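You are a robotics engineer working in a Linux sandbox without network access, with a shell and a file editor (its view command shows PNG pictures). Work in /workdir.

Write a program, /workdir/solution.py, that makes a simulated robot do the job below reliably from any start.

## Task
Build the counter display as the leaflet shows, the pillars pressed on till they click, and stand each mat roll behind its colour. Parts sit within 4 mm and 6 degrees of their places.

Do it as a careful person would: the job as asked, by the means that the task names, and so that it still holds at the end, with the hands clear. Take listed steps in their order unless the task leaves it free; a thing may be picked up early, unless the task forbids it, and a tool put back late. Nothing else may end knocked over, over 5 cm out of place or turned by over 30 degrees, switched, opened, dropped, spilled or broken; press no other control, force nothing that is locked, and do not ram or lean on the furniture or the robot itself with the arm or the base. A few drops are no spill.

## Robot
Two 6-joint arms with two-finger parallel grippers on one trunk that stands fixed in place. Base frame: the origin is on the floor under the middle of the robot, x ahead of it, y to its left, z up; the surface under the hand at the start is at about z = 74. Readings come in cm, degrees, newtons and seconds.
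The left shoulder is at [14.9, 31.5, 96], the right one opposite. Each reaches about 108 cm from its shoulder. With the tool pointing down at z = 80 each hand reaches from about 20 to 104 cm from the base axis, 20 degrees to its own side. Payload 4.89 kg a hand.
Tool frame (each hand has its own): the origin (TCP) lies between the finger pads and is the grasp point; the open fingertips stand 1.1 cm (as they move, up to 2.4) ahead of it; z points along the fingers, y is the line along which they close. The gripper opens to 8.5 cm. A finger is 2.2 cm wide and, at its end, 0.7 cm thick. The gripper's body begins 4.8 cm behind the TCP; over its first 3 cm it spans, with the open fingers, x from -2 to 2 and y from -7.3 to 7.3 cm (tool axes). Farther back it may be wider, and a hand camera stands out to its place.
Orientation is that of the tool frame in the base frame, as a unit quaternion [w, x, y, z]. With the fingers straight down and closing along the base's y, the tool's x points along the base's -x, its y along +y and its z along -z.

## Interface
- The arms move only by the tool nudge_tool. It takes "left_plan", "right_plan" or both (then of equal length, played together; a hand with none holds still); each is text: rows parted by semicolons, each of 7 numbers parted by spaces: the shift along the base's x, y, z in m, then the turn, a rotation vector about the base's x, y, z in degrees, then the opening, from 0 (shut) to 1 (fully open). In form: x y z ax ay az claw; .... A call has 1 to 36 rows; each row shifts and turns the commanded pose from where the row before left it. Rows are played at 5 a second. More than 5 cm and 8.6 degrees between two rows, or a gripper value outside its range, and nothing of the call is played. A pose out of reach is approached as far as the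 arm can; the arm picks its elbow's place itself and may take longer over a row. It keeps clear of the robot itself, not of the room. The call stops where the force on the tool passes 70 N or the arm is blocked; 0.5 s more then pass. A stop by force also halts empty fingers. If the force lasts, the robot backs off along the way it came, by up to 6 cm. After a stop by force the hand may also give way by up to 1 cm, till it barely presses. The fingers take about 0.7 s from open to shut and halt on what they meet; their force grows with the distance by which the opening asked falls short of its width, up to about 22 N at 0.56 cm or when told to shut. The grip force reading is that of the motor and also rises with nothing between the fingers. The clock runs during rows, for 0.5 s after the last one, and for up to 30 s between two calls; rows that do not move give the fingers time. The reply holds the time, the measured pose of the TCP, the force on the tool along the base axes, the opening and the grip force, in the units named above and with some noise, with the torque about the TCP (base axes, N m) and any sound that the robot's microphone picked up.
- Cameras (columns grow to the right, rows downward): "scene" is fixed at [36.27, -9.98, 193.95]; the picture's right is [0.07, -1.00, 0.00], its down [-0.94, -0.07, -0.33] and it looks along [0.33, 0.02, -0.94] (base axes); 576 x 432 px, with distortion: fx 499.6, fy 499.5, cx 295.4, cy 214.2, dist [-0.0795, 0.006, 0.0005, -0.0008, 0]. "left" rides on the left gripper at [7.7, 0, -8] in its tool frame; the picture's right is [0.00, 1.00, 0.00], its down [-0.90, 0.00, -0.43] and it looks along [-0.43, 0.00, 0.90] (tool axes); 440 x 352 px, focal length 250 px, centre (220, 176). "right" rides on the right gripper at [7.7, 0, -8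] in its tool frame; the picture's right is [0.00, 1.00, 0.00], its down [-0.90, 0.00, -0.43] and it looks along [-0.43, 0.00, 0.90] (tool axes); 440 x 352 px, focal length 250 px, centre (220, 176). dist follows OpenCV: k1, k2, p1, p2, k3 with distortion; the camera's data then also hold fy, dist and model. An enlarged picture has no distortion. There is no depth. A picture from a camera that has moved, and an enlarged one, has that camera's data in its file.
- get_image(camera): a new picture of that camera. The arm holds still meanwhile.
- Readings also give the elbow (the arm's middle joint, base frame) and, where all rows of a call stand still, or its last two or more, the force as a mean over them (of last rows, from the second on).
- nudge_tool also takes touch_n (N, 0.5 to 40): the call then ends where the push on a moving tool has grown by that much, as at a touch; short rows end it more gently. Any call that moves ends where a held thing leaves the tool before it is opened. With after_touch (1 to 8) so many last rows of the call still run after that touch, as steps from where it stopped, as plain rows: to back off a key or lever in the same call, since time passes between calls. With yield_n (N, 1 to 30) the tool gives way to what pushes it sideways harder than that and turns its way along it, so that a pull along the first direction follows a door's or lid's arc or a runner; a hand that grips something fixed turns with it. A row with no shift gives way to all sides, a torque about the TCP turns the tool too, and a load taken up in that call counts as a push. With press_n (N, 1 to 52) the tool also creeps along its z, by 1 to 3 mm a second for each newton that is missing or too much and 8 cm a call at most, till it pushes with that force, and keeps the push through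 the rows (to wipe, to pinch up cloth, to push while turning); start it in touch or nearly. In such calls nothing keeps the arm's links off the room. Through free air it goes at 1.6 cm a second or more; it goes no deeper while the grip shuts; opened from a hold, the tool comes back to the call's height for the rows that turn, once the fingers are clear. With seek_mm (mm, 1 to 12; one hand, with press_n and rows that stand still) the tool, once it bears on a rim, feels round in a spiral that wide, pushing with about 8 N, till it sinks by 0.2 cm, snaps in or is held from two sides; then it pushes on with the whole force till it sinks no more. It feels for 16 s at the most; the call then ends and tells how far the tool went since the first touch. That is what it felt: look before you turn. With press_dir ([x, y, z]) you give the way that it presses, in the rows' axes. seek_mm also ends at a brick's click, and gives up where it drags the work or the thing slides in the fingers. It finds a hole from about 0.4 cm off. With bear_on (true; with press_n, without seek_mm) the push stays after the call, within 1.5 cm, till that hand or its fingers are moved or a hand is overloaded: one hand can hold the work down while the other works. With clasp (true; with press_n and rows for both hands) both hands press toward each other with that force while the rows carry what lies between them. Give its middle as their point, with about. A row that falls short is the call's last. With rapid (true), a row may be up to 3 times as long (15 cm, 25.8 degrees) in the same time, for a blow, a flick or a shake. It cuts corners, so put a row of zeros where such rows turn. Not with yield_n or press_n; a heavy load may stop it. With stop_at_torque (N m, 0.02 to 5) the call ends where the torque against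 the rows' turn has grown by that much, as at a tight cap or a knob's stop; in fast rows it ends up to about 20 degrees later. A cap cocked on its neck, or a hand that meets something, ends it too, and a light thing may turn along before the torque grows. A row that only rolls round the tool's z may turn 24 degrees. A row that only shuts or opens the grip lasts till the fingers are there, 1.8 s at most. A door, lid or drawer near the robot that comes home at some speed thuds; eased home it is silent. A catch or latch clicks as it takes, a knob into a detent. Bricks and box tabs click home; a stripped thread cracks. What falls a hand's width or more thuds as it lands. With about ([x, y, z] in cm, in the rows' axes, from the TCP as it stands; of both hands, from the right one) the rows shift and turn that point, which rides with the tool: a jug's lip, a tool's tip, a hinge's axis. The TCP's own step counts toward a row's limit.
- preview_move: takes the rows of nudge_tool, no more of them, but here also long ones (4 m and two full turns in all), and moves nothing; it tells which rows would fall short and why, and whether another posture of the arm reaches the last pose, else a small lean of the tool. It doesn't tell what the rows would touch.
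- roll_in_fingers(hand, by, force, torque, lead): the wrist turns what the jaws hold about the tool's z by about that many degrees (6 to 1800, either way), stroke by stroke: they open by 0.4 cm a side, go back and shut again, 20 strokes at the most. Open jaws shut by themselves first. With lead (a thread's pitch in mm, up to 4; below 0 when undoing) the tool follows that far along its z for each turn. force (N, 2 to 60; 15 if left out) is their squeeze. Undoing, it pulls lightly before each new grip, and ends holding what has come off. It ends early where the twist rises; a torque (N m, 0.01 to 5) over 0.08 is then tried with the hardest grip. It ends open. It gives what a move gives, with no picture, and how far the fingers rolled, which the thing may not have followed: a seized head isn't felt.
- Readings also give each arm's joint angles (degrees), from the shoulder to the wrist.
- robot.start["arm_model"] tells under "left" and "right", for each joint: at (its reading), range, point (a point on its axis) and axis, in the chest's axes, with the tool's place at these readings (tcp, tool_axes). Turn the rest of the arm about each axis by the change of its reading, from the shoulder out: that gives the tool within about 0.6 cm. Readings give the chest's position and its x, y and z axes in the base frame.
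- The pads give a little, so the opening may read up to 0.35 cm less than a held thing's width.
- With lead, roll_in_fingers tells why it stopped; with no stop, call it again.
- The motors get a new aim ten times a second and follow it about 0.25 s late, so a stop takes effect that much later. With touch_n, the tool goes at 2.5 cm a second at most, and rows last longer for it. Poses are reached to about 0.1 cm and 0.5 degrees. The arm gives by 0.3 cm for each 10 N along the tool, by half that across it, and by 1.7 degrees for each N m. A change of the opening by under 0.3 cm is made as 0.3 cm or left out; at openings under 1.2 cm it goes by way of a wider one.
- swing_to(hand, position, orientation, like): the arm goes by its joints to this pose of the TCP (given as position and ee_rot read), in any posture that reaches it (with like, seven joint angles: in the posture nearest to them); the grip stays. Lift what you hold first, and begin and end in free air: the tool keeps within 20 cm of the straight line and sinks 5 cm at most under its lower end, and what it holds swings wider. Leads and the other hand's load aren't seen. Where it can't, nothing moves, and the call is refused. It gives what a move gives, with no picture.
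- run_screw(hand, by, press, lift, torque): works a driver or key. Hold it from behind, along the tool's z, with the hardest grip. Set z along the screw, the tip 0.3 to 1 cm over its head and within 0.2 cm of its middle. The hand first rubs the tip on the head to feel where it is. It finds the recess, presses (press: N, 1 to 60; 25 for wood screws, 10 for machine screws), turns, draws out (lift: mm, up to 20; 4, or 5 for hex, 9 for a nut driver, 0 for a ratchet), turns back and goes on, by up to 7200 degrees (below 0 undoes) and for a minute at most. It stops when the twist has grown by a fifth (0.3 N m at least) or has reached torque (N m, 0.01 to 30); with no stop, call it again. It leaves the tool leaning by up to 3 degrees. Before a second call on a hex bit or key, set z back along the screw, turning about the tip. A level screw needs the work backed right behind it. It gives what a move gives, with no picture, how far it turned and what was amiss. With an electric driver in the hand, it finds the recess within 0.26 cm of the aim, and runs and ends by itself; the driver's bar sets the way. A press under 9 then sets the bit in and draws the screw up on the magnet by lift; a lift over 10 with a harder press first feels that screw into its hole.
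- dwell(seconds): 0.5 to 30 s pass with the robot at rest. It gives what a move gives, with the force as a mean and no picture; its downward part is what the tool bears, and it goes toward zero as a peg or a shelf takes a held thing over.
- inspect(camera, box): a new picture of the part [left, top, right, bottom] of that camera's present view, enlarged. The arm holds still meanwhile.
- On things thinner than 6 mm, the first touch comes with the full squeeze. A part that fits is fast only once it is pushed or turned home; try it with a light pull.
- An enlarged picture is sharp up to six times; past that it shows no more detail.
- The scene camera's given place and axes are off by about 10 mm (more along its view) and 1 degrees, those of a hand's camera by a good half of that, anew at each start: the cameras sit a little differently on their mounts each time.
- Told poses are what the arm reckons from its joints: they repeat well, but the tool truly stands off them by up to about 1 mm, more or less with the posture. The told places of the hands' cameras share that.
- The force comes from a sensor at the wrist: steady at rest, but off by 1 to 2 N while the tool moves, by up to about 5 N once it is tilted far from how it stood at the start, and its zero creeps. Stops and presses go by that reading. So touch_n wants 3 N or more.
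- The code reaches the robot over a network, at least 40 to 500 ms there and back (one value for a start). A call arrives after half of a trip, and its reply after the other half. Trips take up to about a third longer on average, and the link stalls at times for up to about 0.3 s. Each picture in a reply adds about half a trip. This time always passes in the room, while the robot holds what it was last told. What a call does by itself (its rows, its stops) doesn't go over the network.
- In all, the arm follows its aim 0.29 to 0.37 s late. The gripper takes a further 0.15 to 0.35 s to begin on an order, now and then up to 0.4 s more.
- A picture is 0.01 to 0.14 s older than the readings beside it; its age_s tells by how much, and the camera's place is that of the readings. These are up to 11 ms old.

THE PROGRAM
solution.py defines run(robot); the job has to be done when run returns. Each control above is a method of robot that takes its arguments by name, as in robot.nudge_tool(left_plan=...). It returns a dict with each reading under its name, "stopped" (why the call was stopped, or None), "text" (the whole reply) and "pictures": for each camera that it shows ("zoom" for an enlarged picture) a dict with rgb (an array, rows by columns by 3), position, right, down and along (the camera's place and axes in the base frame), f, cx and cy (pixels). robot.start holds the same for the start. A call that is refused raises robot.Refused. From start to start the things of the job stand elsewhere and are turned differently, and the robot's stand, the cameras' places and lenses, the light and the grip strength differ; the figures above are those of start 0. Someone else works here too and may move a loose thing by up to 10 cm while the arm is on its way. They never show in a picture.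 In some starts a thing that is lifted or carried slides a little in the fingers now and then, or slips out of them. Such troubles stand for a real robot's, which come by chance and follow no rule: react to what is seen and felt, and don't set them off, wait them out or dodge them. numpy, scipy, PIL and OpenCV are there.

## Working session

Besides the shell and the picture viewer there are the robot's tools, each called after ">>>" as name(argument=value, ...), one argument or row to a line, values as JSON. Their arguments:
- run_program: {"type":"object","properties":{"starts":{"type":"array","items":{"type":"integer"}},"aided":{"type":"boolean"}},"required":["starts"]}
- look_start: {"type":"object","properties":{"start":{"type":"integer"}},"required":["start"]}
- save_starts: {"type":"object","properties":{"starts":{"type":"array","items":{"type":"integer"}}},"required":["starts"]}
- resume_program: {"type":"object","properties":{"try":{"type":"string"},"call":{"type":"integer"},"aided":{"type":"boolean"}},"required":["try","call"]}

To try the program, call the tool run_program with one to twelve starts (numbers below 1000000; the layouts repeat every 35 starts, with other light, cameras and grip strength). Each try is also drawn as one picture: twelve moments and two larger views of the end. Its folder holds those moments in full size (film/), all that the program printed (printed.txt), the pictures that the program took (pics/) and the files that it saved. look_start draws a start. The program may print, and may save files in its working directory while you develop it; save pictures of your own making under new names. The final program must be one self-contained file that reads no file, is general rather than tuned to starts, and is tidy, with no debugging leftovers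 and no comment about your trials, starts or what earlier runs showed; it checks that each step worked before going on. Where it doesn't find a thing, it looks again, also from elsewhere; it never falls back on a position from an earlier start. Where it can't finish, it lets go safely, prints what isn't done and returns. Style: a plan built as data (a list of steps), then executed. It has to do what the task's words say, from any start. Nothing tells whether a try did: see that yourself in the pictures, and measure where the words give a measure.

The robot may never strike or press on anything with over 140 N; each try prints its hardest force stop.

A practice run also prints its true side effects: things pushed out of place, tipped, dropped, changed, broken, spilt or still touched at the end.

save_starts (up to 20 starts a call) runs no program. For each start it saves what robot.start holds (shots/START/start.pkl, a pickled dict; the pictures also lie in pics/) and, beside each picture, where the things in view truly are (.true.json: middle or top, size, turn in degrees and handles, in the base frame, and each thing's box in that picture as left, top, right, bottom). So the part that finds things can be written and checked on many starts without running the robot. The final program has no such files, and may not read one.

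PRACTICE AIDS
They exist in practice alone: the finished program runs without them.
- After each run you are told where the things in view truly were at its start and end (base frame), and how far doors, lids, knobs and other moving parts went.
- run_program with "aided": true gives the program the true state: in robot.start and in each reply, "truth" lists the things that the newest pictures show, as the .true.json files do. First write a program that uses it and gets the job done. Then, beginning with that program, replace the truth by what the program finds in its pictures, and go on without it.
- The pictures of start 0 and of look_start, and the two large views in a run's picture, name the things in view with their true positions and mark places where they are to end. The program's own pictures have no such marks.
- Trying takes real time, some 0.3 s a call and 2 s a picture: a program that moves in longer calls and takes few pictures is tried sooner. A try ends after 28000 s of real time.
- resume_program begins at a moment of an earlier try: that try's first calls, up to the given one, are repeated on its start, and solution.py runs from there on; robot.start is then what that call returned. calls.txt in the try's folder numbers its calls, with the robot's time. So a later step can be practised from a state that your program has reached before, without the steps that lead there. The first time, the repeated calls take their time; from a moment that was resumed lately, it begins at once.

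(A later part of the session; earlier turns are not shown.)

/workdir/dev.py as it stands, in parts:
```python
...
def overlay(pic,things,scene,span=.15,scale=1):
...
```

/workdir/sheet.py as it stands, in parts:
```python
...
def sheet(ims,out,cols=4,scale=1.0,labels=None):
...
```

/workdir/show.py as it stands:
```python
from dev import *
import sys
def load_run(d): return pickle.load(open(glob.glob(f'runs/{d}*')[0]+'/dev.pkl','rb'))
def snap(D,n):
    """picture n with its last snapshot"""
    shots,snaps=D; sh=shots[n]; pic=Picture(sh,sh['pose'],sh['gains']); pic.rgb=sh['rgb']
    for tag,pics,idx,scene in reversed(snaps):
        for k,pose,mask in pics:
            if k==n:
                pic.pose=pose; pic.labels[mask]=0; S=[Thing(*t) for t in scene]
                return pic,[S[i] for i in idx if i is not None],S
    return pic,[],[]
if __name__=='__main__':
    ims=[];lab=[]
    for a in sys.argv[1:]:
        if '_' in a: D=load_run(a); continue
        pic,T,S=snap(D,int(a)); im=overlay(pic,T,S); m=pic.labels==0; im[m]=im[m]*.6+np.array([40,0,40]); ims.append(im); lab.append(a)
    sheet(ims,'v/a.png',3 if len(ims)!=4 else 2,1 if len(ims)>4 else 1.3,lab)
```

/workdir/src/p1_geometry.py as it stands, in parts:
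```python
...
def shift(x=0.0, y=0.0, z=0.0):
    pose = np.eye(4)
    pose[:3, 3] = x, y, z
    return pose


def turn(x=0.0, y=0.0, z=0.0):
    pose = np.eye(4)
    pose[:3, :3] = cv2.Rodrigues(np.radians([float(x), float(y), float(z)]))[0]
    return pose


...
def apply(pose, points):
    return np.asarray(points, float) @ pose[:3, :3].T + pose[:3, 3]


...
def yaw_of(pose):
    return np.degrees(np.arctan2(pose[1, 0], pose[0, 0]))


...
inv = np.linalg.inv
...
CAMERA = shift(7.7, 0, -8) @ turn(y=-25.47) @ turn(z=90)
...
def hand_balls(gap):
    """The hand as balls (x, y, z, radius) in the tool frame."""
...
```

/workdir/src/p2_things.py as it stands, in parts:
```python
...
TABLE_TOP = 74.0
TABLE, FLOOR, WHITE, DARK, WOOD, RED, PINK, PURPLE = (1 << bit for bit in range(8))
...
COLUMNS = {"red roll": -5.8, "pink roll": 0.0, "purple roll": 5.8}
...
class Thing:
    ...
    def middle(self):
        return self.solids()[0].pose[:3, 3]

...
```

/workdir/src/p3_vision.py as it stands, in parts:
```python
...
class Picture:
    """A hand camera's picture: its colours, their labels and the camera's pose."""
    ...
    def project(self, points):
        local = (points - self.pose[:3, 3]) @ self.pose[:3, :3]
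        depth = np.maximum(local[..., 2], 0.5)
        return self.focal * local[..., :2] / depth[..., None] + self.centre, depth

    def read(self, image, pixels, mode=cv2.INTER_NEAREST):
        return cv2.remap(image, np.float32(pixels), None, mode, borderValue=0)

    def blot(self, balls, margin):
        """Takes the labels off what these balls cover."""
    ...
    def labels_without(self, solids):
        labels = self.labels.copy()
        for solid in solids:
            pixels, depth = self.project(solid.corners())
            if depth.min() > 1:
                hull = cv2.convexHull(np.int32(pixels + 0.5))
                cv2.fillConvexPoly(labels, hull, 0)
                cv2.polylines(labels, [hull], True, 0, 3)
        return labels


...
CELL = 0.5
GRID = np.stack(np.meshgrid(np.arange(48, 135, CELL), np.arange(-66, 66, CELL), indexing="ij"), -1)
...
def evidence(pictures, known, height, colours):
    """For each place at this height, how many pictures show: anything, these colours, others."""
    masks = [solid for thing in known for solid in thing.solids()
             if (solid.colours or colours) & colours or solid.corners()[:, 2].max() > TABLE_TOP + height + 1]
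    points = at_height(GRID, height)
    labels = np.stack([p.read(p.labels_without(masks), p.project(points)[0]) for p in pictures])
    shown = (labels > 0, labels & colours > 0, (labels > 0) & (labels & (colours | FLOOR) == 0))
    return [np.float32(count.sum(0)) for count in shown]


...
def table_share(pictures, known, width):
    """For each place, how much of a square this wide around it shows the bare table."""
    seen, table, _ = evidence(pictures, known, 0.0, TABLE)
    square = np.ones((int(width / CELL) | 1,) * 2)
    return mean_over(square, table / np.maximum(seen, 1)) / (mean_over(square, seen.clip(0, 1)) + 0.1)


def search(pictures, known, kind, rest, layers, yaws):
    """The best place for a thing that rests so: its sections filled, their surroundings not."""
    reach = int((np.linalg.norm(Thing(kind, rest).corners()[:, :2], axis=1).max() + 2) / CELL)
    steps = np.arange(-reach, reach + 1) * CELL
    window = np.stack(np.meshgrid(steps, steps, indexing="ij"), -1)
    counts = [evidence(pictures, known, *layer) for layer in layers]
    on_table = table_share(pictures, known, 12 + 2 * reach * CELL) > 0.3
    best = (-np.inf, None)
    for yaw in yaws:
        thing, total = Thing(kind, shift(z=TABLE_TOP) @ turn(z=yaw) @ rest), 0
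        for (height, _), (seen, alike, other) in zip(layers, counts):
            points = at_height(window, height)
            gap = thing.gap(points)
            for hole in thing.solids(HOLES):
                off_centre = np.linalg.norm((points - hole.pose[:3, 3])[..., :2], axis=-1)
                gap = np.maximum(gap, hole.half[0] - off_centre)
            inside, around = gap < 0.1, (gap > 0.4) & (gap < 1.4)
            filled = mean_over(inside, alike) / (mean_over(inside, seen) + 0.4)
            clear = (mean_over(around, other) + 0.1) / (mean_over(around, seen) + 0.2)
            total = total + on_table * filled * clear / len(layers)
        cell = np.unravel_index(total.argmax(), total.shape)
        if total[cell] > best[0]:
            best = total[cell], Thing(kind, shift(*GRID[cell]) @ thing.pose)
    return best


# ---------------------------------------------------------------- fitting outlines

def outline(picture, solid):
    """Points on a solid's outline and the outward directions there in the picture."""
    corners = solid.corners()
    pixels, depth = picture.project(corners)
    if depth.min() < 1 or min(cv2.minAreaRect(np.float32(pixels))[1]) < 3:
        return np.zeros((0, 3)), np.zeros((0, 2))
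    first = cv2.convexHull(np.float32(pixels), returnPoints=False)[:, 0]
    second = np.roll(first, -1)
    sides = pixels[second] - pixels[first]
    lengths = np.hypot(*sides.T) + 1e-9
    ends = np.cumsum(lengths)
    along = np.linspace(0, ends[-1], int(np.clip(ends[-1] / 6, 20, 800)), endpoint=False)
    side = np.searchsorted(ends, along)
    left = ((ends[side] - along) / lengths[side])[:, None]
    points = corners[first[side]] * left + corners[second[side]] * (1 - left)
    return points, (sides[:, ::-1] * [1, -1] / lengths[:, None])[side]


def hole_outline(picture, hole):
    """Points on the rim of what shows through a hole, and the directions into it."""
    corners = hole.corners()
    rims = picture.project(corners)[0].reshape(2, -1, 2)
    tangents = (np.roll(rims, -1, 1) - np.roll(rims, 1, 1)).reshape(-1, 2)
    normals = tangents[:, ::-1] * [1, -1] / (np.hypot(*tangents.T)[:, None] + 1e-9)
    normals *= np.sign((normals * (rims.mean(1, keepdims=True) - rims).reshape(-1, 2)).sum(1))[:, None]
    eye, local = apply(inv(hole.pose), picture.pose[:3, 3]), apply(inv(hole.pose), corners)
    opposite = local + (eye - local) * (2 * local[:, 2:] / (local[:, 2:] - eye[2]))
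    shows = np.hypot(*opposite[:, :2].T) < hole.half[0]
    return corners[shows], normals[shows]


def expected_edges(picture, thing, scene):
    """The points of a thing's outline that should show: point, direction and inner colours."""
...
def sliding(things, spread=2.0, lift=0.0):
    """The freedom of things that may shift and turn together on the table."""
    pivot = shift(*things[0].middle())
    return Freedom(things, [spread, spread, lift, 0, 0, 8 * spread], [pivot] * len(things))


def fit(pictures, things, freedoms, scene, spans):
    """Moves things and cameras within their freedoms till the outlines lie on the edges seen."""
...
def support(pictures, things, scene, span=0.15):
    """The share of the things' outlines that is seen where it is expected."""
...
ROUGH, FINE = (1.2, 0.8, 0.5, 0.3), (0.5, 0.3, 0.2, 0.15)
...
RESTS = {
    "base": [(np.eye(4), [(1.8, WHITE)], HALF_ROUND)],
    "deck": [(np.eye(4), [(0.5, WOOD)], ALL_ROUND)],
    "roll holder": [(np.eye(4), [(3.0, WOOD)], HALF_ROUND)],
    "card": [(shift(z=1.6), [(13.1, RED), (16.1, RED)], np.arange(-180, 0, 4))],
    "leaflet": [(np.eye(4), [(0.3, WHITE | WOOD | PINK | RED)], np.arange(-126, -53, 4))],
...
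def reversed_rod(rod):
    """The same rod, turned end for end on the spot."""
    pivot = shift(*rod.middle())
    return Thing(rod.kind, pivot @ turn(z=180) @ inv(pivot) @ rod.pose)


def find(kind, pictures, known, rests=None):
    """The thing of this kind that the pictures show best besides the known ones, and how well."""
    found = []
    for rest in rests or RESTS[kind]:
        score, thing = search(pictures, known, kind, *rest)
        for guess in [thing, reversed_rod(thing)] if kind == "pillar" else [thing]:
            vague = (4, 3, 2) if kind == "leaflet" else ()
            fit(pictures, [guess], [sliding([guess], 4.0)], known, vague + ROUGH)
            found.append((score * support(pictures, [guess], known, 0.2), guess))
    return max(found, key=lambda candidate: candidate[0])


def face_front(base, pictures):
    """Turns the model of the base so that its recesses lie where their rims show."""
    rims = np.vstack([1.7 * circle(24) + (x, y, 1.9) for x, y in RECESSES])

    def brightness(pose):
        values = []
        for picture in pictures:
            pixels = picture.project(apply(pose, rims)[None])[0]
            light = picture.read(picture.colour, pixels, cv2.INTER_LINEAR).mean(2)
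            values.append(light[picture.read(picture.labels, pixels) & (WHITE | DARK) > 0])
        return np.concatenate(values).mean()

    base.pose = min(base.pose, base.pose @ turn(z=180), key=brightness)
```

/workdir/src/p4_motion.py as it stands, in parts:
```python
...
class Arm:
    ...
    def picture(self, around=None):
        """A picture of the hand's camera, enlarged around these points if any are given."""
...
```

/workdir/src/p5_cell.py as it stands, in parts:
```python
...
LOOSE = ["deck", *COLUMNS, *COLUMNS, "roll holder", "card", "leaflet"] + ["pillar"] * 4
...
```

>>> run_program(
  starts=[1,2,3,9],
  aided=true,
)

```text
start 1: the program ran to its end; ended at 1225 s after 765 calls; force stops 0; side effects: none; picture: runs/018_start1/film.png
truly, at the start (base frame, cm): display base middle [85.3, -6.6, 75.5], turned -83.0 degrees; mat roll middle [86.0, 19.9, 82.1], turned 76.0 degrees; mat roll middle [82.1, 12.7, 82.1], turned 126.0 degrees; header card middle [102.0, 22.4, 83.1], turned -93.0 degrees; mat roll middle [78.8, 23.9, 82.1], turned -74.0 degrees; mat roll middle [87.6, 14.3, 82.1], turned 176.0 degrees; hole deck middle [88.1, -35.9, 75.3], turned 19.0 degrees; mat roll middle [84.4, 25.5, 82.1], turned -24.0 degrees; mat roll middle [80.5, 18.3, 82.1], turned 26.0 degrees; pillar middle [68.6, -20.8, 75.0], turned -139.0 degrees; pillar middle [66.2, -28.1, 77.5], turned -81.0 degrees; pillar middle [70.2, -30.1, 77.5], turned -71.0 degrees; pillar middle [68.9, -40.1, 77.5], turned -72.0 degrees; roll holder middle [83.2, 19.1, 75.6], turned -74.0 degrees
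truly, at the end (base frame, cm): display base middle [85.3, -6.6, 75.5], turned -83.0 degrees; mat roll middle [80.4, -1.2, 82.7], turned 44.0 degrees; mat roll middle [86.0, -0.6, 82.7], turned 87.0 degrees; header card middle [91.3, -5.8, 91.1], turned -83.0 degrees; mat roll middle [81.2, -7.1, 82.7], turned -118.0 degrees; mat roll middle [86.9, -6.3, 82.7], turned 149.0 degrees; hole deck middle [85.3, -6.6, 83.3], turned -83.0 degrees; mat roll middle [81.7, -12.9, 82.7], turned -81.0 degrees; mat roll middle [87.5, -12.2, 82.7], turned -51.0 degrees; pillar middle [80.9, -17.6, 79.6], turned -54.0 degrees; pillar middle [78.4, 3.0, 79.6], turned -68.0 degrees; pillar middle [92.3, -16.2, 79.6], turned -65.0 degrees; pillar middle [89.7, 4.4, 79.6], turned -34.0 degrees
the front red roll: no grip serves for the red roll
the header card in its slot: the card does not go in
the header card in its slot: the card does not go in
the header card in its slot: the card does not go in
the header card in its slot: the card does not go in
the header card in its slot: the card does not go in
gave up on the header card in its slot
the pose is out of reach
Not done: the header card in its slot

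start 2: the program ran to its end; ended at 907 s after 392 calls; force stops 0; side effects: none; picture: runs/018_start2/film.png
truly, at the start (base frame, cm): display base middle [79.9, -3.4, 75.5], turned 177.0 degrees; mat roll middle [86.6, 26.5, 82.1], turned 70.0 degrees; mat roll middle [81.8, 19.8, 82.1], turned 120.0 degrees; header card middle [104.3, 24.0, 83.1], turned -92.0 degrees; mat roll middle [79.9, 31.2, 82.1], turned -80.0 degrees; mat roll middle [87.5, 20.8, 82.1], turned 170.0 degrees; hole deck middle [91.8, -26.8, 75.3], turned 91.0 degrees; mat roll middle [85.6, 32.2, 82.1], turned -30.0 degrees; mat roll middle [80.8, 25.5, 82.1], turned 20.0 degrees; pillar middle [71.2, -17.7, 75.0], turned 129.0 degrees; pillar middle [76.4, -29.7, 77.5], turned -123.0 degrees; pillar middle [79.4, -34.6, 77.5], turned -92.0 degrees; pillar middle [66.7, -25.1, 77.5], turned -90.0 degrees
truly, at the end (base frame, cm): display base middle [80.1, -3.4, 75.5], turned 177.0 degrees; mat roll middle [86.1, 0.7, 82.7], turned 43.0 degrees; mat roll middle [85.8, -5.1, 82.7], turned 63.0 degrees; header card middle [104.3, 24.0, 83.1], turned -92.0 degrees; mat roll middle [80.2, 1.0, 82.7], turned -83.0 degrees; mat roll middle [80.0, -5.0, 82.7], turned 156.0 degrees; hole deck middle [80.0, -3.3, 83.3], turned 177.0 degrees; mat roll middle [74.3, 1.1, 82.7], turned -101.0 degrees; mat roll middle [74.1, -4.6, 82.7], turned -7.0 degrees; pillar middle [69.4, -8.6, 79.6], turned 64.0 degrees; pillar middle [69.9, 2.8, 79.6], turned -94.0 degrees; pillar middle [90.2, -9.5, 79.6], turned -72.0 degrees; pillar middle [90.7, 1.8, 79.6], turned -66.0 degrees
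pillar 4 on its stud: the display is not where it was
the header card in its slot: the fingers missed the card
the header card in its slot: the fingers missed the card
the header card in its slot: the fingers missed the card
the header card in its slot: the fingers missed the card
the header card in its slot: the fingers missed the card
gave up on the header card in its slot
Not done: the header card in its slot

start 3: the program ran to its end; ended at 542 s after 279 calls; force stops 0; side effects: none; picture: runs/018_start3/film.png
truly, at the start (base frame, cm): display base middle [82.8, -5.4, 75.5], turned 42.0 degrees; mat roll middle [75.5, 25.1, 82.1], turned 42.0 degrees; mat roll middle [68.2, 21.3, 82.1], turned 92.0 degrees; header card middle [99.6, 22.1, 83.1], turned -114.0 degrees; mat roll middle [71.7, 32.4, 82.1], turned -108.0 degrees; mat roll middle [73.7, 19.6, 82.1], turned 142.0 degrees; hole deck middle [83.9, -34.5, 75.3], turned -36.0 degrees; mat roll middle [77.2, 30.6, 82.1], turned -58.0 degrees; mat roll middle [70.0, 26.8, 82.1], turned -8.0 degrees; pillar middle [64.0, -10.4, 77.5], turned -86.0 degrees; pillar middle [63.5, -19.8, 77.5], turned -69.0 degrees; pillar middle [66.0, -29.1, 77.5], turned -64.0 degrees; pillar middle [67.0, -35.0, 77.5], turned -80.0 degrees; roll holder middle [72.7, 26.0, 75.6], turned -108.0 degrees
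truly, at the end (base frame, cm): display base middle [82.9, -5.4, 75.5], turned 42.0 degrees; mat roll middle [77.4, -8.0, 82.7], turned 27.0 degrees; mat roll middle [81.3, -12.4, 82.7], turned 74.0 degrees; header card middle [99.6, 22.1, 83.1], turned -114.0 degrees; mat roll middle [85.6, -8.4, 82.7], turned -129.0 degrees; mat roll middle [81.9, -4.0, 82.7], turned 111.0 degrees; hole deck middle [82.9, -5.3, 83.3], turned 42.0 degrees; mat roll middle [86.0, -0.2, 82.7], turned -131.0 degrees; mat roll middle [90.0, -4.7, 82.7], turned -12.0 degrees; pillar middle [94.5, -2.7, 79.6], turned -107.0 degrees; pillar middle [86.9, 5.8, 79.6], turned -42.0 degrees; pillar middle [78.9, -16.5, 79.6], turned -33.0 degrees; pillar middle [71.4, -8.0, 79.6], turned -101.0 degrees
the header card in its slot: the card is not where it was
the header card in its slot: no free way
the header card in its slot: no free way
the header card in its slot: no free way
the header card in its slot: no free way
gave up on the header card in its slot
Not done: the header card in its slot

start 9: the program ran to its end; ended at 761 s after 426 calls; force stops 0; side effects: none; picture: runs/018_start9/film.png
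truly, at the start (base frame, cm): display base middle [91.1, 15.3, 75.5], turned -2.0 degrees; mat roll middle [89.9, 42.2, 82.1], turned 71.0 degrees; mat roll middle [85.3, 35.4, 82.1], turned 121.0 degrees; header card middle [103.1, 37.5, 83.1], turned -91.0 degrees; mat roll middle [83.1, 46.8, 82.1], turned -79.0 degrees; mat roll middle [91.0, 36.5, 82.1], turned 171.0 degrees; hole deck middle [93.8, -13.7, 75.3], turned 112.0 degrees; mat roll middle [88.8, 47.9, 82.1], turned -29.0 degrees; mat roll middle [84.2, 41.1, 82.1], turned 21.0 degrees; pillar middle [76.8, -0.3, 75.0], turned -152.0 degrees; pillar middle [77.7, -10.6, 77.5], turned -127.0 degrees; pillar middle [77.2, -14.8, 77.5], turned -77.0 degrees; pillar middle [78.6, -25.3, 77.5], turned -66.0 degrees
truly, at the end (base frame, cm): display base middle [91.1, 15.3, 75.5], turned -2.0 degrees; mat roll middle [89.9, 42.2, 82.1], turned 71.0 degrees; mat roll middle [85.3, 35.4, 82.1], turned 121.0 degrees; header card middle [103.1, 37.5, 83.1], turned -91.0 degrees; mat roll middle [83.1, 46.8, 82.1], turned -79.0 degrees; mat roll middle [91.0, 36.5, 82.1], turned 171.0 degrees; hole deck middle [93.8, -13.7, 75.3], turned 112.0 degrees; mat roll middle [88.8, 47.9, 82.1], turned -29.0 degrees; mat roll middle [84.2, 41.1, 82.1], turned 21.0 degrees; pillar middle [76.8, -0.3, 75.0], turned -152.0 degrees; pillar middle [77.7, -10.6, 77.5], turned -127.0 degrees; pillar middle [77.2, -14.8, 77.5], turned -77.0 degrees; pillar middle [79.9, -26.0, 77.5], turned -53.0 degrees
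pillar 1 on its stud: the pillar does not go in
pillar 1 on its stud: the pillar does not go in
pillar 1 on its stud: the pillar does not go in
pillar 1 on its stud: the pillar does not go in
pillar 1 on its stud: the pillar does not go in
gave up on pillar 1 on its stud
Not done: pillar 1 on its stud, pillar 2 on its stud, pillar 3 on its stud, pillar 4 on its stud, the deck on the pillars, the front purple roll, the back purple roll, the front pink roll, the back pink roll, the front red roll, the back red roll, the header card in its slot
```

```bash
cd /workdir; head -14 runs/018_start9/log.txt | cut -c1-250; echo; grep -A14 "STEP the header" runs/018_start1/log.txt | head -16| cut -c1-230; echo;  grep -B3 -A3 "no grip" runs/018_start1/log.txt | cut -c1-330;
```

```text
  72.5 #31   LOCATE False base* 0.98 deck 0.97 red  0.74 pink 0.72 purp 0.72 pink 0.70 purp 0.64 roll 0.91 card 0.71 leaf 0.87 [.33 .08 -.05] pill 0.96 pill 0.87 pill 0.89 pill 0.85
 130.6 #44   LOCATE True base* 0.98 deck 0.97 red  0.73 pink 0.72 purp 0.71 pink 0.72 purp 0.69 roll 0.94 card 0.71 leaf 0.86 [.33 .06 -.05] pill 0.97 pill 0.85 pill 0.85 pill 0.87 red  0.67
 130.6 #44  STEP pillar 1 on its stud
 130.6 #44    PICK pillar left grip 5 tilt 30 at [78.70 -25.30 74] cost 0.0
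 151.6 #46     settle pillar True pic 20 moved [-.07 -.02 0] sup 0.95 err [.03 -.02 .05] tilt 0.0/0
 155.6 #48     . l 5 None   p [78.33, -25.18, 79.08] F [-0.5, -0.1, -0.5] gap 3.81
 164.6 #53    sight False pic 21 inhand [-.03 -.01 .10] [0 -.50 .04] sup 0.90 carrier [0 0] 0.00 sup 0.00 err [.08 -.03 -.04] tilt 0.4/0 | err [0 .01 0] yaw 0.1
 167.4 #56    settle base True pic 22 moved [.11 -.09 0] sup 0.94 err [.11 -.08 0] yaw 0.2 tilt 0.0/0
 169.8 #58    sight False pic 24 inhand [-.03 0 .03] [.05 .22 .01] sup 0.90 carrier [0 0] 0.00 sup 0.00 err [.10 .04 -.08] tilt 0.2/0 | err [.11 -.08 0] yaw 0.2
 172.6 #61    settle base True pic 25 moved [-.02 .03 0] sup 0.94 err [.10 -.04 0] yaw 0.1 tilt 0.0/0
 175.0 #63    sight False pic 27 inhand [-.02 0 .02] [-.01 .18 .03] sup 0.90 carrier [0 0] 0.00 sup 0.00 err [.10 -.02 -.08] tilt 0.4/1 | err [.10 -.04 0] yaw 0.1
 177.8 #66    settle base True pic 28 moved [-.03 -.03 0] sup 0.94 err [.07 -.07 0] yaw 0.3 tilt 0.0/0
 180.1 #68    sight False pic 30 inhand [-.01 0 0] [.06 .09 .01] sup 0.90 carrier [0 0] -0.00 sup 0.00 err [.14 -.05 -.09] tilt 0.4/0 | err [.07 -.07 0] yaw 0.3
 182.9 #71    settle base True pic 31 moved [.01 0 0] sup 0.94 err [.08 -.07 0] yaw 0.2 tilt 0.0/0

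 498.5 #229 STEP the header card in its slot
 498.5 #229   PICK card left grip 51 tilt -55 at [101.93 22.35 75.60] cost 4.1
 510.4 #232    settle card True pic 61 moved [.25 .08 0] sup 0.69 err [.18 .03 0] yaw -0.4 tilt 0.0/0
 512.7 #234    . l 5 None   p [100.77, 26.71, 92.09] F [0.9, 0.2, -1.9] gap 4.05
 531.5 #242   sight True pic 62 inhand [.23 .34 -.15] [.89 .44 .17] sup 0.51 carrier [-.05 -.04] 0.07 sup 0.89 err [.26 .12 -.05] yaw -0.3 tilt 0.3/0 | err [-.09 -.07 0] yaw 0.1
 534.1 #245   sight True pic 64 inhand [.05 0 .02] [0 -.23 -.02] sup 0.55 carrier [0 -.05] 0.08 sup 0.91 err [.28 .04 -.09] yaw -0.8 tilt 0.2/0 | err [-.08 -.12 0] yaw 0.2
 538.0 #247   . l 6    p [89.99, -1.89, 101.14] F [0.9, 0.1, -1.6] gap 0.4
 539.4 #250   sight True pic 66 inhand [.02 0 -.02] [-.36 .44 .18] sup 0.43 carrier [-.01 .03] -0.02 sup 0.92 err [.24 .12 -.17] yaw -0.7 tilt 0.4/0 | err [-.09 -.09 0] yaw 0.2
 543.4 #252   . l 6    p [89.95, -1.85, 101.11] F [1.5, -0.1, -0.6] gap 0.4
 544.8 #255   sight True pic 68 inhand [-.02 .01 .03] [-.14 .36 -.15] sup 0.44 carrier [0 0] 0.00 sup 0.93 err [.32 .15 -.15] yaw -0.5 tilt 0.3/0 | err [-.09 -.09 0] yaw 0.2
 549.9 #258   . l 6    p [90.02, -2.01, 101.1] F [1.4, 0.0, -1.2] gap 0.4
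 551.3 #261   sight True pic 70 inhand [.01 .02 -.02] [-.31 .49 -.04] sup 0.46 carrier [-.01 -.02] 0.04 sup 0.92 err [.28 .07 -.14] yaw 0.3 tilt 0.9/1 | err [-.10 -.11 0] yaw 0.2
 553.5 #264   sight True pic 72 inhand [-.01 .01 .04] [-.07 .07 -.10] sup 0.46 carrier [.01 -.01] 0.00 sup 0.92 err [.36 .07 -.13] yaw 0.4 tilt 0.1/0 | err [-.09 -.12 0] yaw 0.2
 558.6 #267   . l 6    p [89.9, -1.73, 101.07] F [1.1, -0.3, -0.9] gap 0.4
 560.0 #270   sight True pic 74 inhand [.01 .02 -.02] [-.06 .65 -.22] sup 0.46 carrier [-.01 .06] -0.00 sup 0.92 err [.34 .19 -.14] yaw 0.2 tilt 1.0/1 | err [-.10 -.06 0] yaw 0.2
--

 417.2 #196   . l 6    p [80.96, -7.01, 89.01] F [0.1, 0.3, 0.9] gap 2.75
 422.1 #200   CHECK pic 51 off [.33 .05 -.05] [-.02 -.81 .01] sup 0.74 carrier 0.94 err [.07 -.18 -.05] tilt 0.8/0
 422.1 #200 STEP the front red roll
 422.1 #200    !! move_over Trouble no grip serves for the red roll
 422.1 #200 free_hands -> 
 467.4 #214   settle red roll False pic 52 moved [0 0 0] sup 0.23 err [21.66 -18.74 -7.10] tilt 90.0/0
 467.4 #214  LOCATE True base* 0.72 pill* 0.56 pill* 0.21 pill* 0.47 pill* 0.45 deck* 0.95 purp* 0.75 pink* 0.67 purp* 0.70 red * 0.69 pink* 0.71 roll 0.93 card 0.78 leaf 0.83 red  0.74
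```

```bash
cd /workdir && grep -A6 "STEP the header" runs/018_start2/log.txt | head -13| cut -c1-230; echo; grep -B8 -A2 "display is not" runs/018_start2/log.txt | cut -c1-230; echo; grep -A6 "STEP the header" runs/018_start3/log.txt | head -10| cut -c1-330
```

```text
 595.8 #284 STEP the header card in its slot
 595.8 #284   PICK card left grip 87 tilt -55 at [104.35 24 75.60] cost 3.6
 608.1 #287    settle card True pic 79 moved [.11 -.14 0] sup 0.60 err [.16 -.13 0] yaw 0.1 tilt 0.0/0
 612.1 #289    . l 5 None   p [100.46, 30.62, 89.48] F [1.6, 1.7, 0.5] gap 3.96
 619.6 #294    !! pick_up Trouble the fingers missed the card
 619.6 #294 free_hands -> 
 660.0 #308  LOCATE True base* 0.67 pill* 0.17 pill* 0.30 pill* 0.51 pill* 0.50 deck* 0.86 red * 0.73 red * 0.66 pink* 0.59 pink* 0.50 purp* 0.65 purp* 0.60 roll 0.94 card 0.79 leaf 0.92
 660.0 #308 STEP the header card in its slot
 660.0 #308   PICK card left grip 87 tilt -55 at [104.38 24.01 75.60] cost 3.6
 676.5 #311    settle card True pic 86 moved [.06 -.14 0] sup 0.60 err [.14 -.13 0] yaw -0.3 tilt 0.0/0
 680.3 #313    . l 5 None   p [100.47, 30.61, 89.4] F [1.6, 1.3, 0.8] gap 4.03
 688.0 #318    !! pick_up Trouble the fingers missed the card
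 688.0 #318 free_hands -> 

 237.5 #101 STEP pillar 4 on its stud
 243.8 #103    settle pillar True pic 32 moved [0 0 0] sup 0.94 err [.03 -.13 0] tilt 90.0/90
 243.8 #103   examine -> 
 249.7 #104   PICK pillar left grip 9 tilt -45 at [73.45 -20.60 75] cost 0.0
 256.2 #106    settle pillar True pic 33 moved [.13 .13 0] sup 0.94 err [.17 .01 0] tilt 90.0/90
 260.2 #108    . l 5 None   p [69.93, -15.99, 76.69] F [0.9, 1.6, -0.1] gap 3.77
 270.0 #113   sight False pic 34 inhand [-.02 .04 -.02] [-.06 4.15 -.05] sup 0.85 carrier [0 0] 0.00 sup 0.00 err [-.17 -.10 .13] tilt 4.4/0 | err [.06 -.16 0] yaw 0.4
 273.0 #116   settle base False pic 35 moved [0 0 0] sup 0.00 err [.06 -.16 0] yaw 0.4 tilt 0.0/0
 273.0 #116   !! put_in Trouble the display is not where it was
 280.0 #120    . l 4    p [72.88, -20.55, 80.09] F [0.6, 0.2, 1.6] gap 1.97
 285.0 #123   set_down -> 

 517.4 #274 STEP the header card in its slot
 517.4 #274   PICK card left grip 32 tilt 55 at [99.48 22.01 75.60] cost 1.8
 528.3 #277    settle card False pic 77 moved [0 0 0] sup 0.12 err [-.12 -.09 0] yaw 0.1 tilt 0.0/0
 528.3 #277    !! pick_up Trouble the card is not where it was
 528.3 #277 free_hands -> 
 528.3 #277   !! travel Trouble no free way
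 528.3 #277 free_hands -> 
```

```bash
cd /workdir && python3 show.py 018_start9 21 018_start2 34 35 79 018_start3 77 018_start1 61 64 65 71
```

```text
(no output)
```

View /workdir/v/a.png

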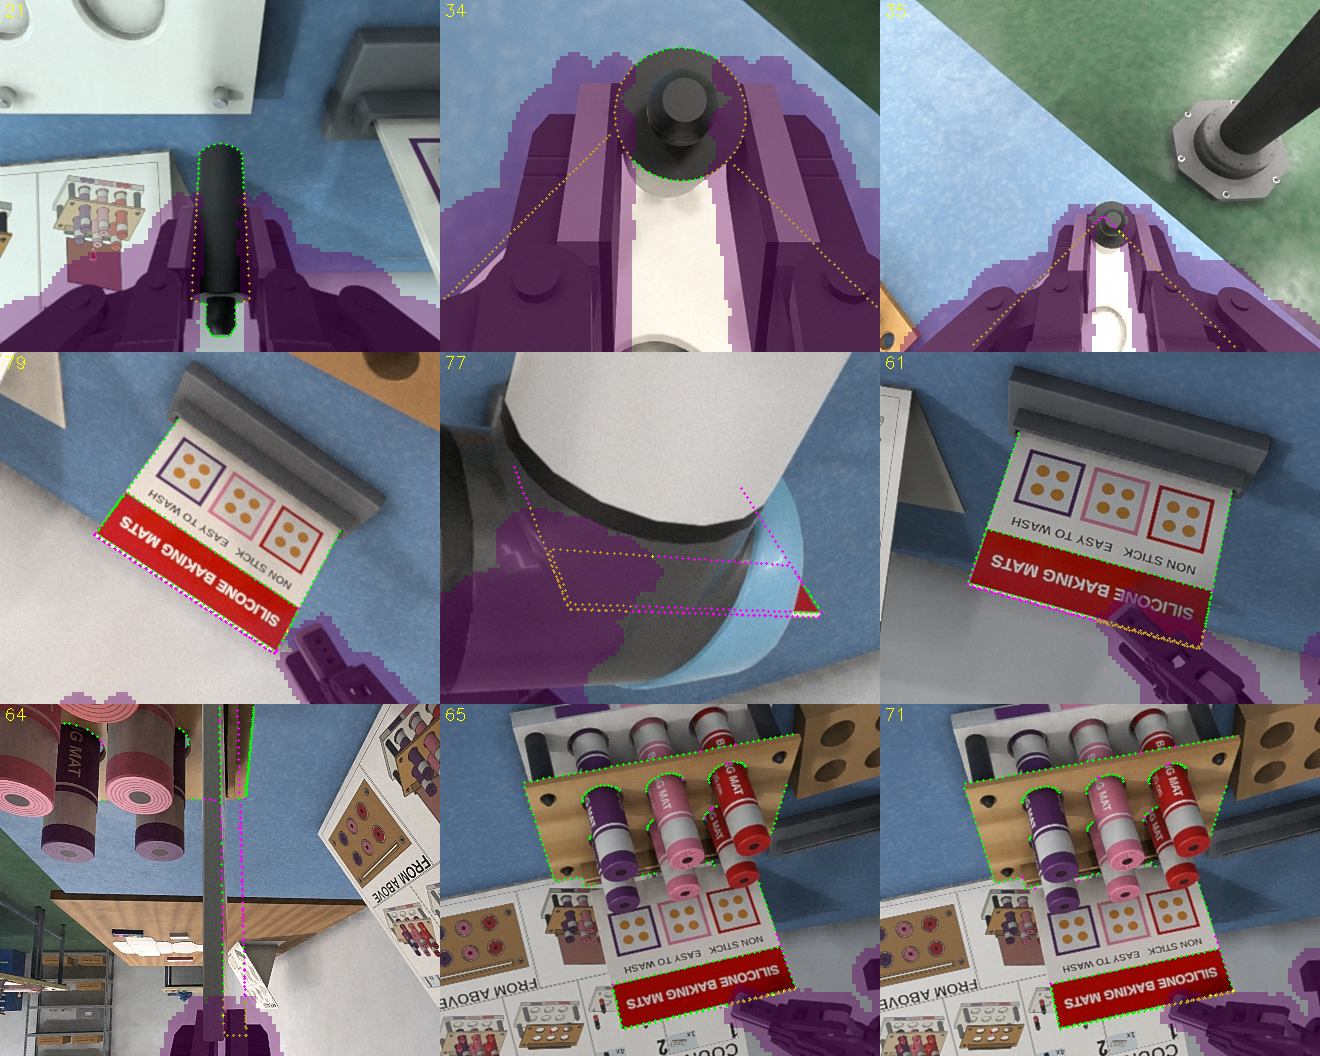

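```bash
cd /workdir && head -1 runs/018_start1/log.txt | cut -c1-300; cat > t22.py <<'E'
from show import *
for run in ('018_start1','018_start9'):
    D=load_run(run); shots,snaps=D
    P=[Picture(sh,sh['pose'],sh['gains']) for sh in shots[:14]]
    for p,sh in zip(P,shots):
        b=hand_balls(8.5); b[:,:3]=apply(p.pose@inv(CAMERA),b[:,:3]); p.blot(b,.7); p.rgb=sh['rgb']
    S=[Thing(*t) for t in [s for s in snaps if s[0]=='locate'][0][3]]; known=S[:2]
    T=[t['centre'] for sh in shots[:14] for t in sh['truth'] if t['name']=='mat roll']
    for kind in LOOSE[1:7]:
        o=[]
        for rest in RESTS[kind]:
            sc,t=search(P,known,kind,*rest); m0=t.middle().copy(); fit(P,[t],[sliding([t],4.)],known,ROUGH); su=support(P,[t],known,.2)
            o.append((sc*su,t)); print(run[4:],kind,f'search {sc:.2f} sup {su:.2f}',m0,t.middle(),f'{np.linalg.norm(np.array(T)-t.middle(),axis=1).min():.1f}')
        known.append(max(o,key=lambda x:x[0])[1])
E
python3 t22.py
```

```text
  71.6 #31    settle red roll False pic 0 moved [0 0 0] sup 0.22 err [21.56 -45.24 -6.50] tilt 90.0/0
start1 red roll search 0.68 sup 0.47 [82.  12.5 82.1] [82.05 12.72 82.1 ] 0.0
start1 red roll search 0.57 sup 0.15 [108.5 -32.   75.6] [109.16 -30.94  75.6 ] 50.5
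start1 pink roll search 0.76 sup 0.50 [87.5 14.  82.1] [87.62 14.32 82.1 ] 0.0
start1 pink roll search 0.56 sup 0.12 [108.  -30.   75.6] [108.24 -29.82  75.6 ] 49.1
start1 purple roll search 0.66 sup 0.43 [80.5 18.  82.1] [80.47 18.26 82.1 ] 0.0
start1 purple roll search 0.58 sup 0.15 [108.5 -30.5  75.6] [109.16 -30.87  75.6 ] 50.5
start1 red roll search 0.40 sup 0.11 [100.5  15.   82.1] [100.81  15.25  82.1 ] 13.2
start1 red roll search 0.57 sup 0.15 [108.5 -32.   75.6] [109.16 -30.94  75.6 ] 50.5
start1 pink roll search 0.66 sup 0.48 [79.  24.  82.1] [78.83 23.85 82.1 ] 0.1
start1 pink roll search 0.53 sup 0.14 [108.  -25.5  75.6] [108.41 -25.6   75.6 ] 45.5
start1 purple roll search 0.68 sup 0.50 [84.  25.5 82.1] [84.42 25.47 82.1 ] 0.0
start1 purple roll search 0.54 sup 0.14 [108.  -25.5  75.6] [108.41 -25.6   75.6 ] 45.5
start9 red roll search 0.66 sup 0.52 [85.  35.  82.1] [85.26 35.32 82.1 ] 0.1
start9 red roll search 0.58 sup 0.13 [113.  -19.5  75.6] [113.46 -18.75  75.6 ] 60.0
start9 pink roll search 0.69 sup 0.47 [90.5 36.  82.1] [90.92 36.37 82.1 ] 0.2
start9 pink roll search 0.57 sup 0.13 [113.  -19.5  75.6] [113.46 -18.75  75.6 ] 60.0
start9 purple roll search 0.62 sup 0.48 [84.  40.5 82.1] [84.19 40.98 82.1 ] 0.1
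start9 purple roll search 0.58 sup 0.13 [113.  -19.5  75.6] [113.46 -18.75  75.6 ] 60.0
start9 red roll search 0.42 sup 0.13 [103.   31.5  82.1] [102.39  30.7   82.1 ] 12.8
start9 red roll search 0.58 sup 0.13 [113.  -19.5  75.6] [113.46 -18.75  75.6 ] 60.0
start9 pink roll search 0.57 sup 0.46 [83.  46.5 82.1] [83.07 46.69 82.1 ] 0.1
start9 pink roll search 0.54 sup 0.20 [110.    9.5  75.6] [110.25  10.19  75.6 ] 33.2
start9 purple roll search 0.43 sup 0.49 [89.  48.  82.1] [88.76 47.7  82.1 ] 0.2
start9 purple roll search 0.54 sup 0.19 [110.    9.5  75.6] [110.25  10.19  75.6 ] 33.2
```

```bash
cd /workdir && python3 - <<'E'
p='src/p3_vision.py'; s=open(p).read()
s=s.replace('''    def read(self, image''','''    def ahead(self, solid):
        """The corners of that part of a solid which lies ahead of the camera."""
        corners = solid.corners()
        depth = (corners - self.pose[:3, 3]) @ self.pose[:3, 2] - 2
        front = depth > 0
        share = depth[front, None] / (depth[front, None] - depth[~front])
        cuts = corners[front, None] + share[..., None] * (corners[~front] - corners[front, None])
        return np.vstack([corners[front], cuts.reshape(-1, 3)])

    def read(self, image''')
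s=s.replace('''        for solid in solids:
            pixels, depth = self.project(solid.corners())
            if depth.min() > 1:
                hull = cv2.convexHull(np.int32(pixels + 0.5))
''','''        for corners in map(self.ahead, solids):
            if len(corners):
                hull = cv2.convexHull(np.int32(self.project(corners)[0] + 0.5))
''')
old=s[s.index("    corners = solid.corners()\n    pixels, depth = picture.project(corners)\n    if depth.min() < 1 or"):s.index("def hole_outline")]
new='''    corners, eye = picture.ahead(solid), apply(inv(solid.pose), picture.pose[:3, 3])
    edge_on = abs(eye[solid.half.argmin()]) < 0.2 * np.linalg.norm(eye)
    if not len(corners) or (edge_on and solid.half.min() < 0.25 and not solid.is_rod):
        return np.zeros((0, 3)), np.zeros((0, 2))
    pixels = picture.project(corners)[0]
    first = cv2.convexHull(np.float32(pixels), returnPoints=False)[:, 0]
    second = np.roll(first, -1)
    sides = pixels[second] - pixels[first]
    lengths = np.hypot(*sides.T) + 1e-9
    normals = sides[:, ::-1] * [1, -1] / lengths[:, None]
    lengths = np.minimum(lengths, 900)
    ends = np.cumsum(lengths)
    along = np.linspace(0, ends[-1], int(max(ends[-1] / 6, 20)), endpoint=False)
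    side = np.searchsorted(ends, along)
    left = ((ends[side] - along) / lengths[side])[:, None]
    return corners[first[side]] * left + corners[second[side]] * (1 - left), normals[side]


'''
s=s.replace(old,new)
s=s.replace('''    """The best place for a thing that rests so: its sections filled, their surroundings not."""''','''    """The likeliest places for a thing that rests so: its sections filled, their surroundings not."""''')
s=s.replace('''    best = (-np.inf, None)
    for yaw in yaws:''','''    totals = []
    for yaw in yaws:''')
old=s[s.index("        cell = np.unravel_index(total.argmax()"):s.index("# ---------------------------------------------------------------- fitting outlines")]
new='''        totals.append(total)
    best, turns = np.max(totals, axis=0), np.argmax(totals, axis=0)
    for _ in range(4):
        cell = np.unravel_index(best.argmax(), best.shape)
        pose = shift(*GRID[cell], TABLE_TOP) @ turn(z=yaws[turns[cell]]) @ rest
        yield best[cell], Thing(kind, pose)
        best = best * (np.linalg.norm(GRID - GRID[cell], axis=-1) > reach * CELL)


'''
s=s.replace(old,new)
old=s[s.index("    found = []\n    for rest in rests or RESTS[kind]:"):s.index("def face_front")]
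new='''    best = (0, None)
    for rest in rests or RESTS[kind]:
        for score, thing in search(pictures, known, kind, *rest):
            if score < max(best[0], 0.15):
                break
            for guess in [thing, reversed_rod(thing)] if kind == "pillar" else [thing]:
                vague = (4, 3, 2) if kind == "leaflet" else ()
                fit(pictures, [guess], [sliding([guess], 4.0)], known, vague + ROUGH)
                merit = np.sqrt(score) * support(pictures, [guess], known, 0.2)
                best = max(best, (merit, guess), key=lambda pair: pair[0])
    return best


'''
s=s.replace(old,new); open(p,'w').write(s)
E
cat > t23.py <<'E'
from show import *
import sys
NAMES={'base':'display base','deck':'hole deck','card':'header card','pillar':'pillar','roll holder':'roll holder','leaflet':'leaflet'}
def first(run):
    D=load_run(run); shots,snaps=D
    L=[s for s in snaps if s[0] in('locate',)][0]
    P=[Picture(sh,sh['pose'],sh['gains']) for sh in shots[:14]]
    for p,sh in zip(P,shots):
        b=hand_balls(8.5); b[:,:3]=apply(p.pose@inv(CAMERA),b[:,:3]); p.blot(b,.7); p.rgb=sh['rgb']
    return P,[Thing(*t) for t in L[3]][:2],[t for sh in shots[:14] for t in sh['truth']]
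if __name__=='__main__':
  ORDER=["leaflet","card",*COLUMNS,*COLUMNS,"roll holder"]+["pillar"]*4
  for run in sys.argv[1:]:
    P,known,T=first(run); o=[]; t0=time.time()
    for kind in ORDER+['red roll','purple roll','pillar','card','deck']:
        m,t=find(kind,P,known)
        if t is None: o.append(f'{kind[:4]} none'); continue
        c=[q['centre'] for q in T if q['name']==NAMES.get(kind,'mat roll')]
        e=np.linalg.norm((np.array(c)-(t.middle() if kind!='leaflet' else t.pose[:3,3]))[:,:2],axis=1).min()
        o.append(f'{kind[:4]} {m:.2f}'+(f' E{e:.1f}' if e>.7 else ''))
        if len(o)<=len(ORDER):
            known.append(t)
            if kind=='card': known.append(Thing("card holder", t.pose @ shift(z=-1.6)))
    print(run[4:],f'{time.time()-t0:.0f}s',', '.join(o))
E
(python3 t23.py 018_start1 018_start2 018_start3 > /tmp/a.txt &  python3 t23.py 018_start9 017_start0 017_start6; wait; cat /tmp/a.txt)
```

```text
start9 25s leaf 0.67, card 0.41, red  0.41, pink 0.37, purp 0.38, red  0.10 E21.2, pink 0.35, purp 0.32, roll 0.70, pill 0.80, pill 0.63, pill 0.66, pill 0.65, red  0.48, purp 0.02 E14.2, pill 0.16 E53.8, card 0.06 E13.7, deck 0.04 E45.6
start0 26s leaf 0.62, card 0.44, red  0.29, pink 0.41, purp 0.34, red  0.38, pink 0.51, purp 0.38, roll 0.73, pill 0.78, pill 0.77, pill 0.71, pill 0.63, red  0.10 E56.8, purp 0.10 E56.8, pill 0.27 E31.4, card none, deck none
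start6 29s leaf 0.38 E6.4, card 0.39, red  0.34, pink 0.40, purp 0.34, red  0.38, pink 0.34, purp 0.41, roll 0.78, pill 0.73, pill 0.71, pill 0.67, pill 0.72, red  0.15 E47.6, purp 0.15 E47.6, pill 0.17 E32.9, card none, deck 0.08 E32.8
start1 23s leaf 0.63, card 0.43, red  0.38, pink 0.43, purp 0.34, red  0.06 E5.9, pink 0.40, purp 0.32, roll 0.73, pill 0.82, pill 0.65, pill 0.65, pill 0.70, red  0.51, purp none, pill 0.26 E44.6, card 0.02 E18.3, deck none
start2 21s leaf 0.66, card 0.42, red  0.36, pink 0.32, purp 0.40, red  0.10 E26.4, pink 0.29, purp 0.45, roll 0.68, pill 0.86, pill 0.71, pill 0.70, pill 0.69, red  0.54, purp none, pill 0.29 E87.0, card 0.03 E18.1, deck none
start3 28s leaf 0.61, card 0.37, red  0.27, pink 0.37, purp 0.29, red  0.26, pink 0.32, purp 0.28, roll 0.72, pill 0.75, pill 0.70, pill 0.71, pill 0.70, red  0.09 E56.6, purp 0.09 E56.6, pill 0.23 E79.7, card none, deck none
```

```bash
cd /workdir && cat > t24.py <<'E'
from t23 import *
P,known,T=first('018_start1')
for kind in ["leaflet","card",*COLUMNS]: known.append(find(kind,P,known)[1])
for sc,t in search(P,known,'red roll',*RESTS['red roll'][0]): print(sc,t.middle())
seen,alike,other=evidence(P,known,15.4,RED); c=np.unravel_index(np.linalg.norm(GRID-(86,19.9),axis=-1).argmin(),seen.shape)
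print(seen[c],alike[c],other[c],table_share(P,known,12+2*7*CELL)[c])
E
python3 t24.py
```

```text
0.340906 [83.  11.  82.1]
0.2296014 [85.  14.  82.1]
0.19461617 [79.5 21.  82.1]
0.15668215 [87.  17.5 82.1]
1.0 1.0 0.0 0.22749834
```

```bash
cd /workdir && python3 - <<'E'
p='src/p3_vision.py'; s=open(p).read()
s=s.replace("if (solid.colours or colours) & colours or solid.corners()","if (solid.colours or WHITE | DARK | TABLE) & colours or solid.corners()")
s=s.replace("12 + 2 * reach * CELL) > 0.3","12 + 2 * reach * CELL) > 0.12")
open(p,'w').write(s)
E
(python3 t23.py 018_start1 018_start2 018_start3 > /tmp/a.txt &  python3 t23.py 018_start9 017_start0 017_start6; wait; cat /tmp/a.txt)
```

```text
start9 23s leaf 0.67, card 0.41, red  0.42, pink 0.38, purp 0.38, red  0.37, pink 0.35, purp 0.48, roll 0.73, pill 0.80, pill 0.63, pill 0.66, pill 0.65, red  none, purp none, pill 0.16 E53.8, card none, deck 0.04 E45.6
start0 28s leaf 0.62, card 0.44, red  0.37, pink 0.48, purp 0.35, red  0.33, pink 0.44, purp 0.40, roll 0.73, pill 0.78, pill 0.77, pill 0.71, pill 0.63, red  0.10 E56.8, purp 0.10 E56.8, pill 0.27 E31.4, card none, deck none
start6 32s leaf 0.38 E6.4, card 0.39, red  0.32, pink 0.38, purp 0.32, red  0.35, pink 0.33, purp 0.41, roll 0.78, pill 0.73, pill 0.71, pill 0.67, pill 0.72, red  0.15 E47.6, purp 0.15 E47.6, pill 0.17 E32.9, card none, deck 0.08 E32.8
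start1 21s leaf 0.63, card 0.43, red  0.37, pink 0.43, purp 0.33, red  0.41, pink 0.34, purp 0.36, roll 0.76, pill 0.82, pill 0.65, pill 0.65, pill 0.70, red  none, purp none, pill 0.26 E44.6, card none, deck none
start2 20s leaf 0.66, card 0.42, red  0.36, pink 0.32, purp 0.43, red  0.35, pink 0.29, purp 0.52, roll 0.73, pill 0.86, pill 0.71, pill 0.70, pill 0.69, red  none, purp none, pill 0.28 E85.8, card none, deck none
start3 29s leaf 0.61, card 0.37, red  0.27, pink 0.37, purp 0.29, red  0.27, pink 0.33, purp 0.34, roll 0.72, pill 0.75, pill 0.70, pill 0.71, pill 0.70, red  0.09 E56.6, purp 0.09 E56.6, pill 0.23 E79.7, card none, deck none
```

```bash
cd /workdir && cat > t24.py <<'E'
from t23 import *
P,known,T=first('017_start6')
print([q for q in T if q['name']=='leaflet'][0])
for sc,t in search(P,known,'leaflet',*RESTS['leaflet'][0]): print(sc,t.pose[:3,3],yaw_of(t.pose))
m,t=find('leaflet',P,known); print(m,t.pose[:3,3],yaw_of(t.pose))
I=[k for k,p in enumerate(P) if len(expected_edges(p,t,known)[0])>10][:9]
sheet([overlay(P[k],[t],known,.3) for k in I],'v/a.png',3,.9,[str(k) for k in I])
E
python3 t24.py
```

```text
{'name': 'leaflet', 'centre': [111.0, -23.1, 87.3], 'size': [42.0, 19.3, 26.5], 'yaw': -101.0, 'tilt': 0, 'foot_top_z': [74.0, 100.5]}
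0.5155487 [112.5 -16.   74. ] -102.0
0.46181646 [77. 23. 74.] -110.0
0.4089206 [107.5 -40.5  74. ] -102.0
0.38380232 [75.5 -2.  74. ] -90.0
0.37681069009560203 [112.48 -16.9   74.  ] -101.23648284340874
```

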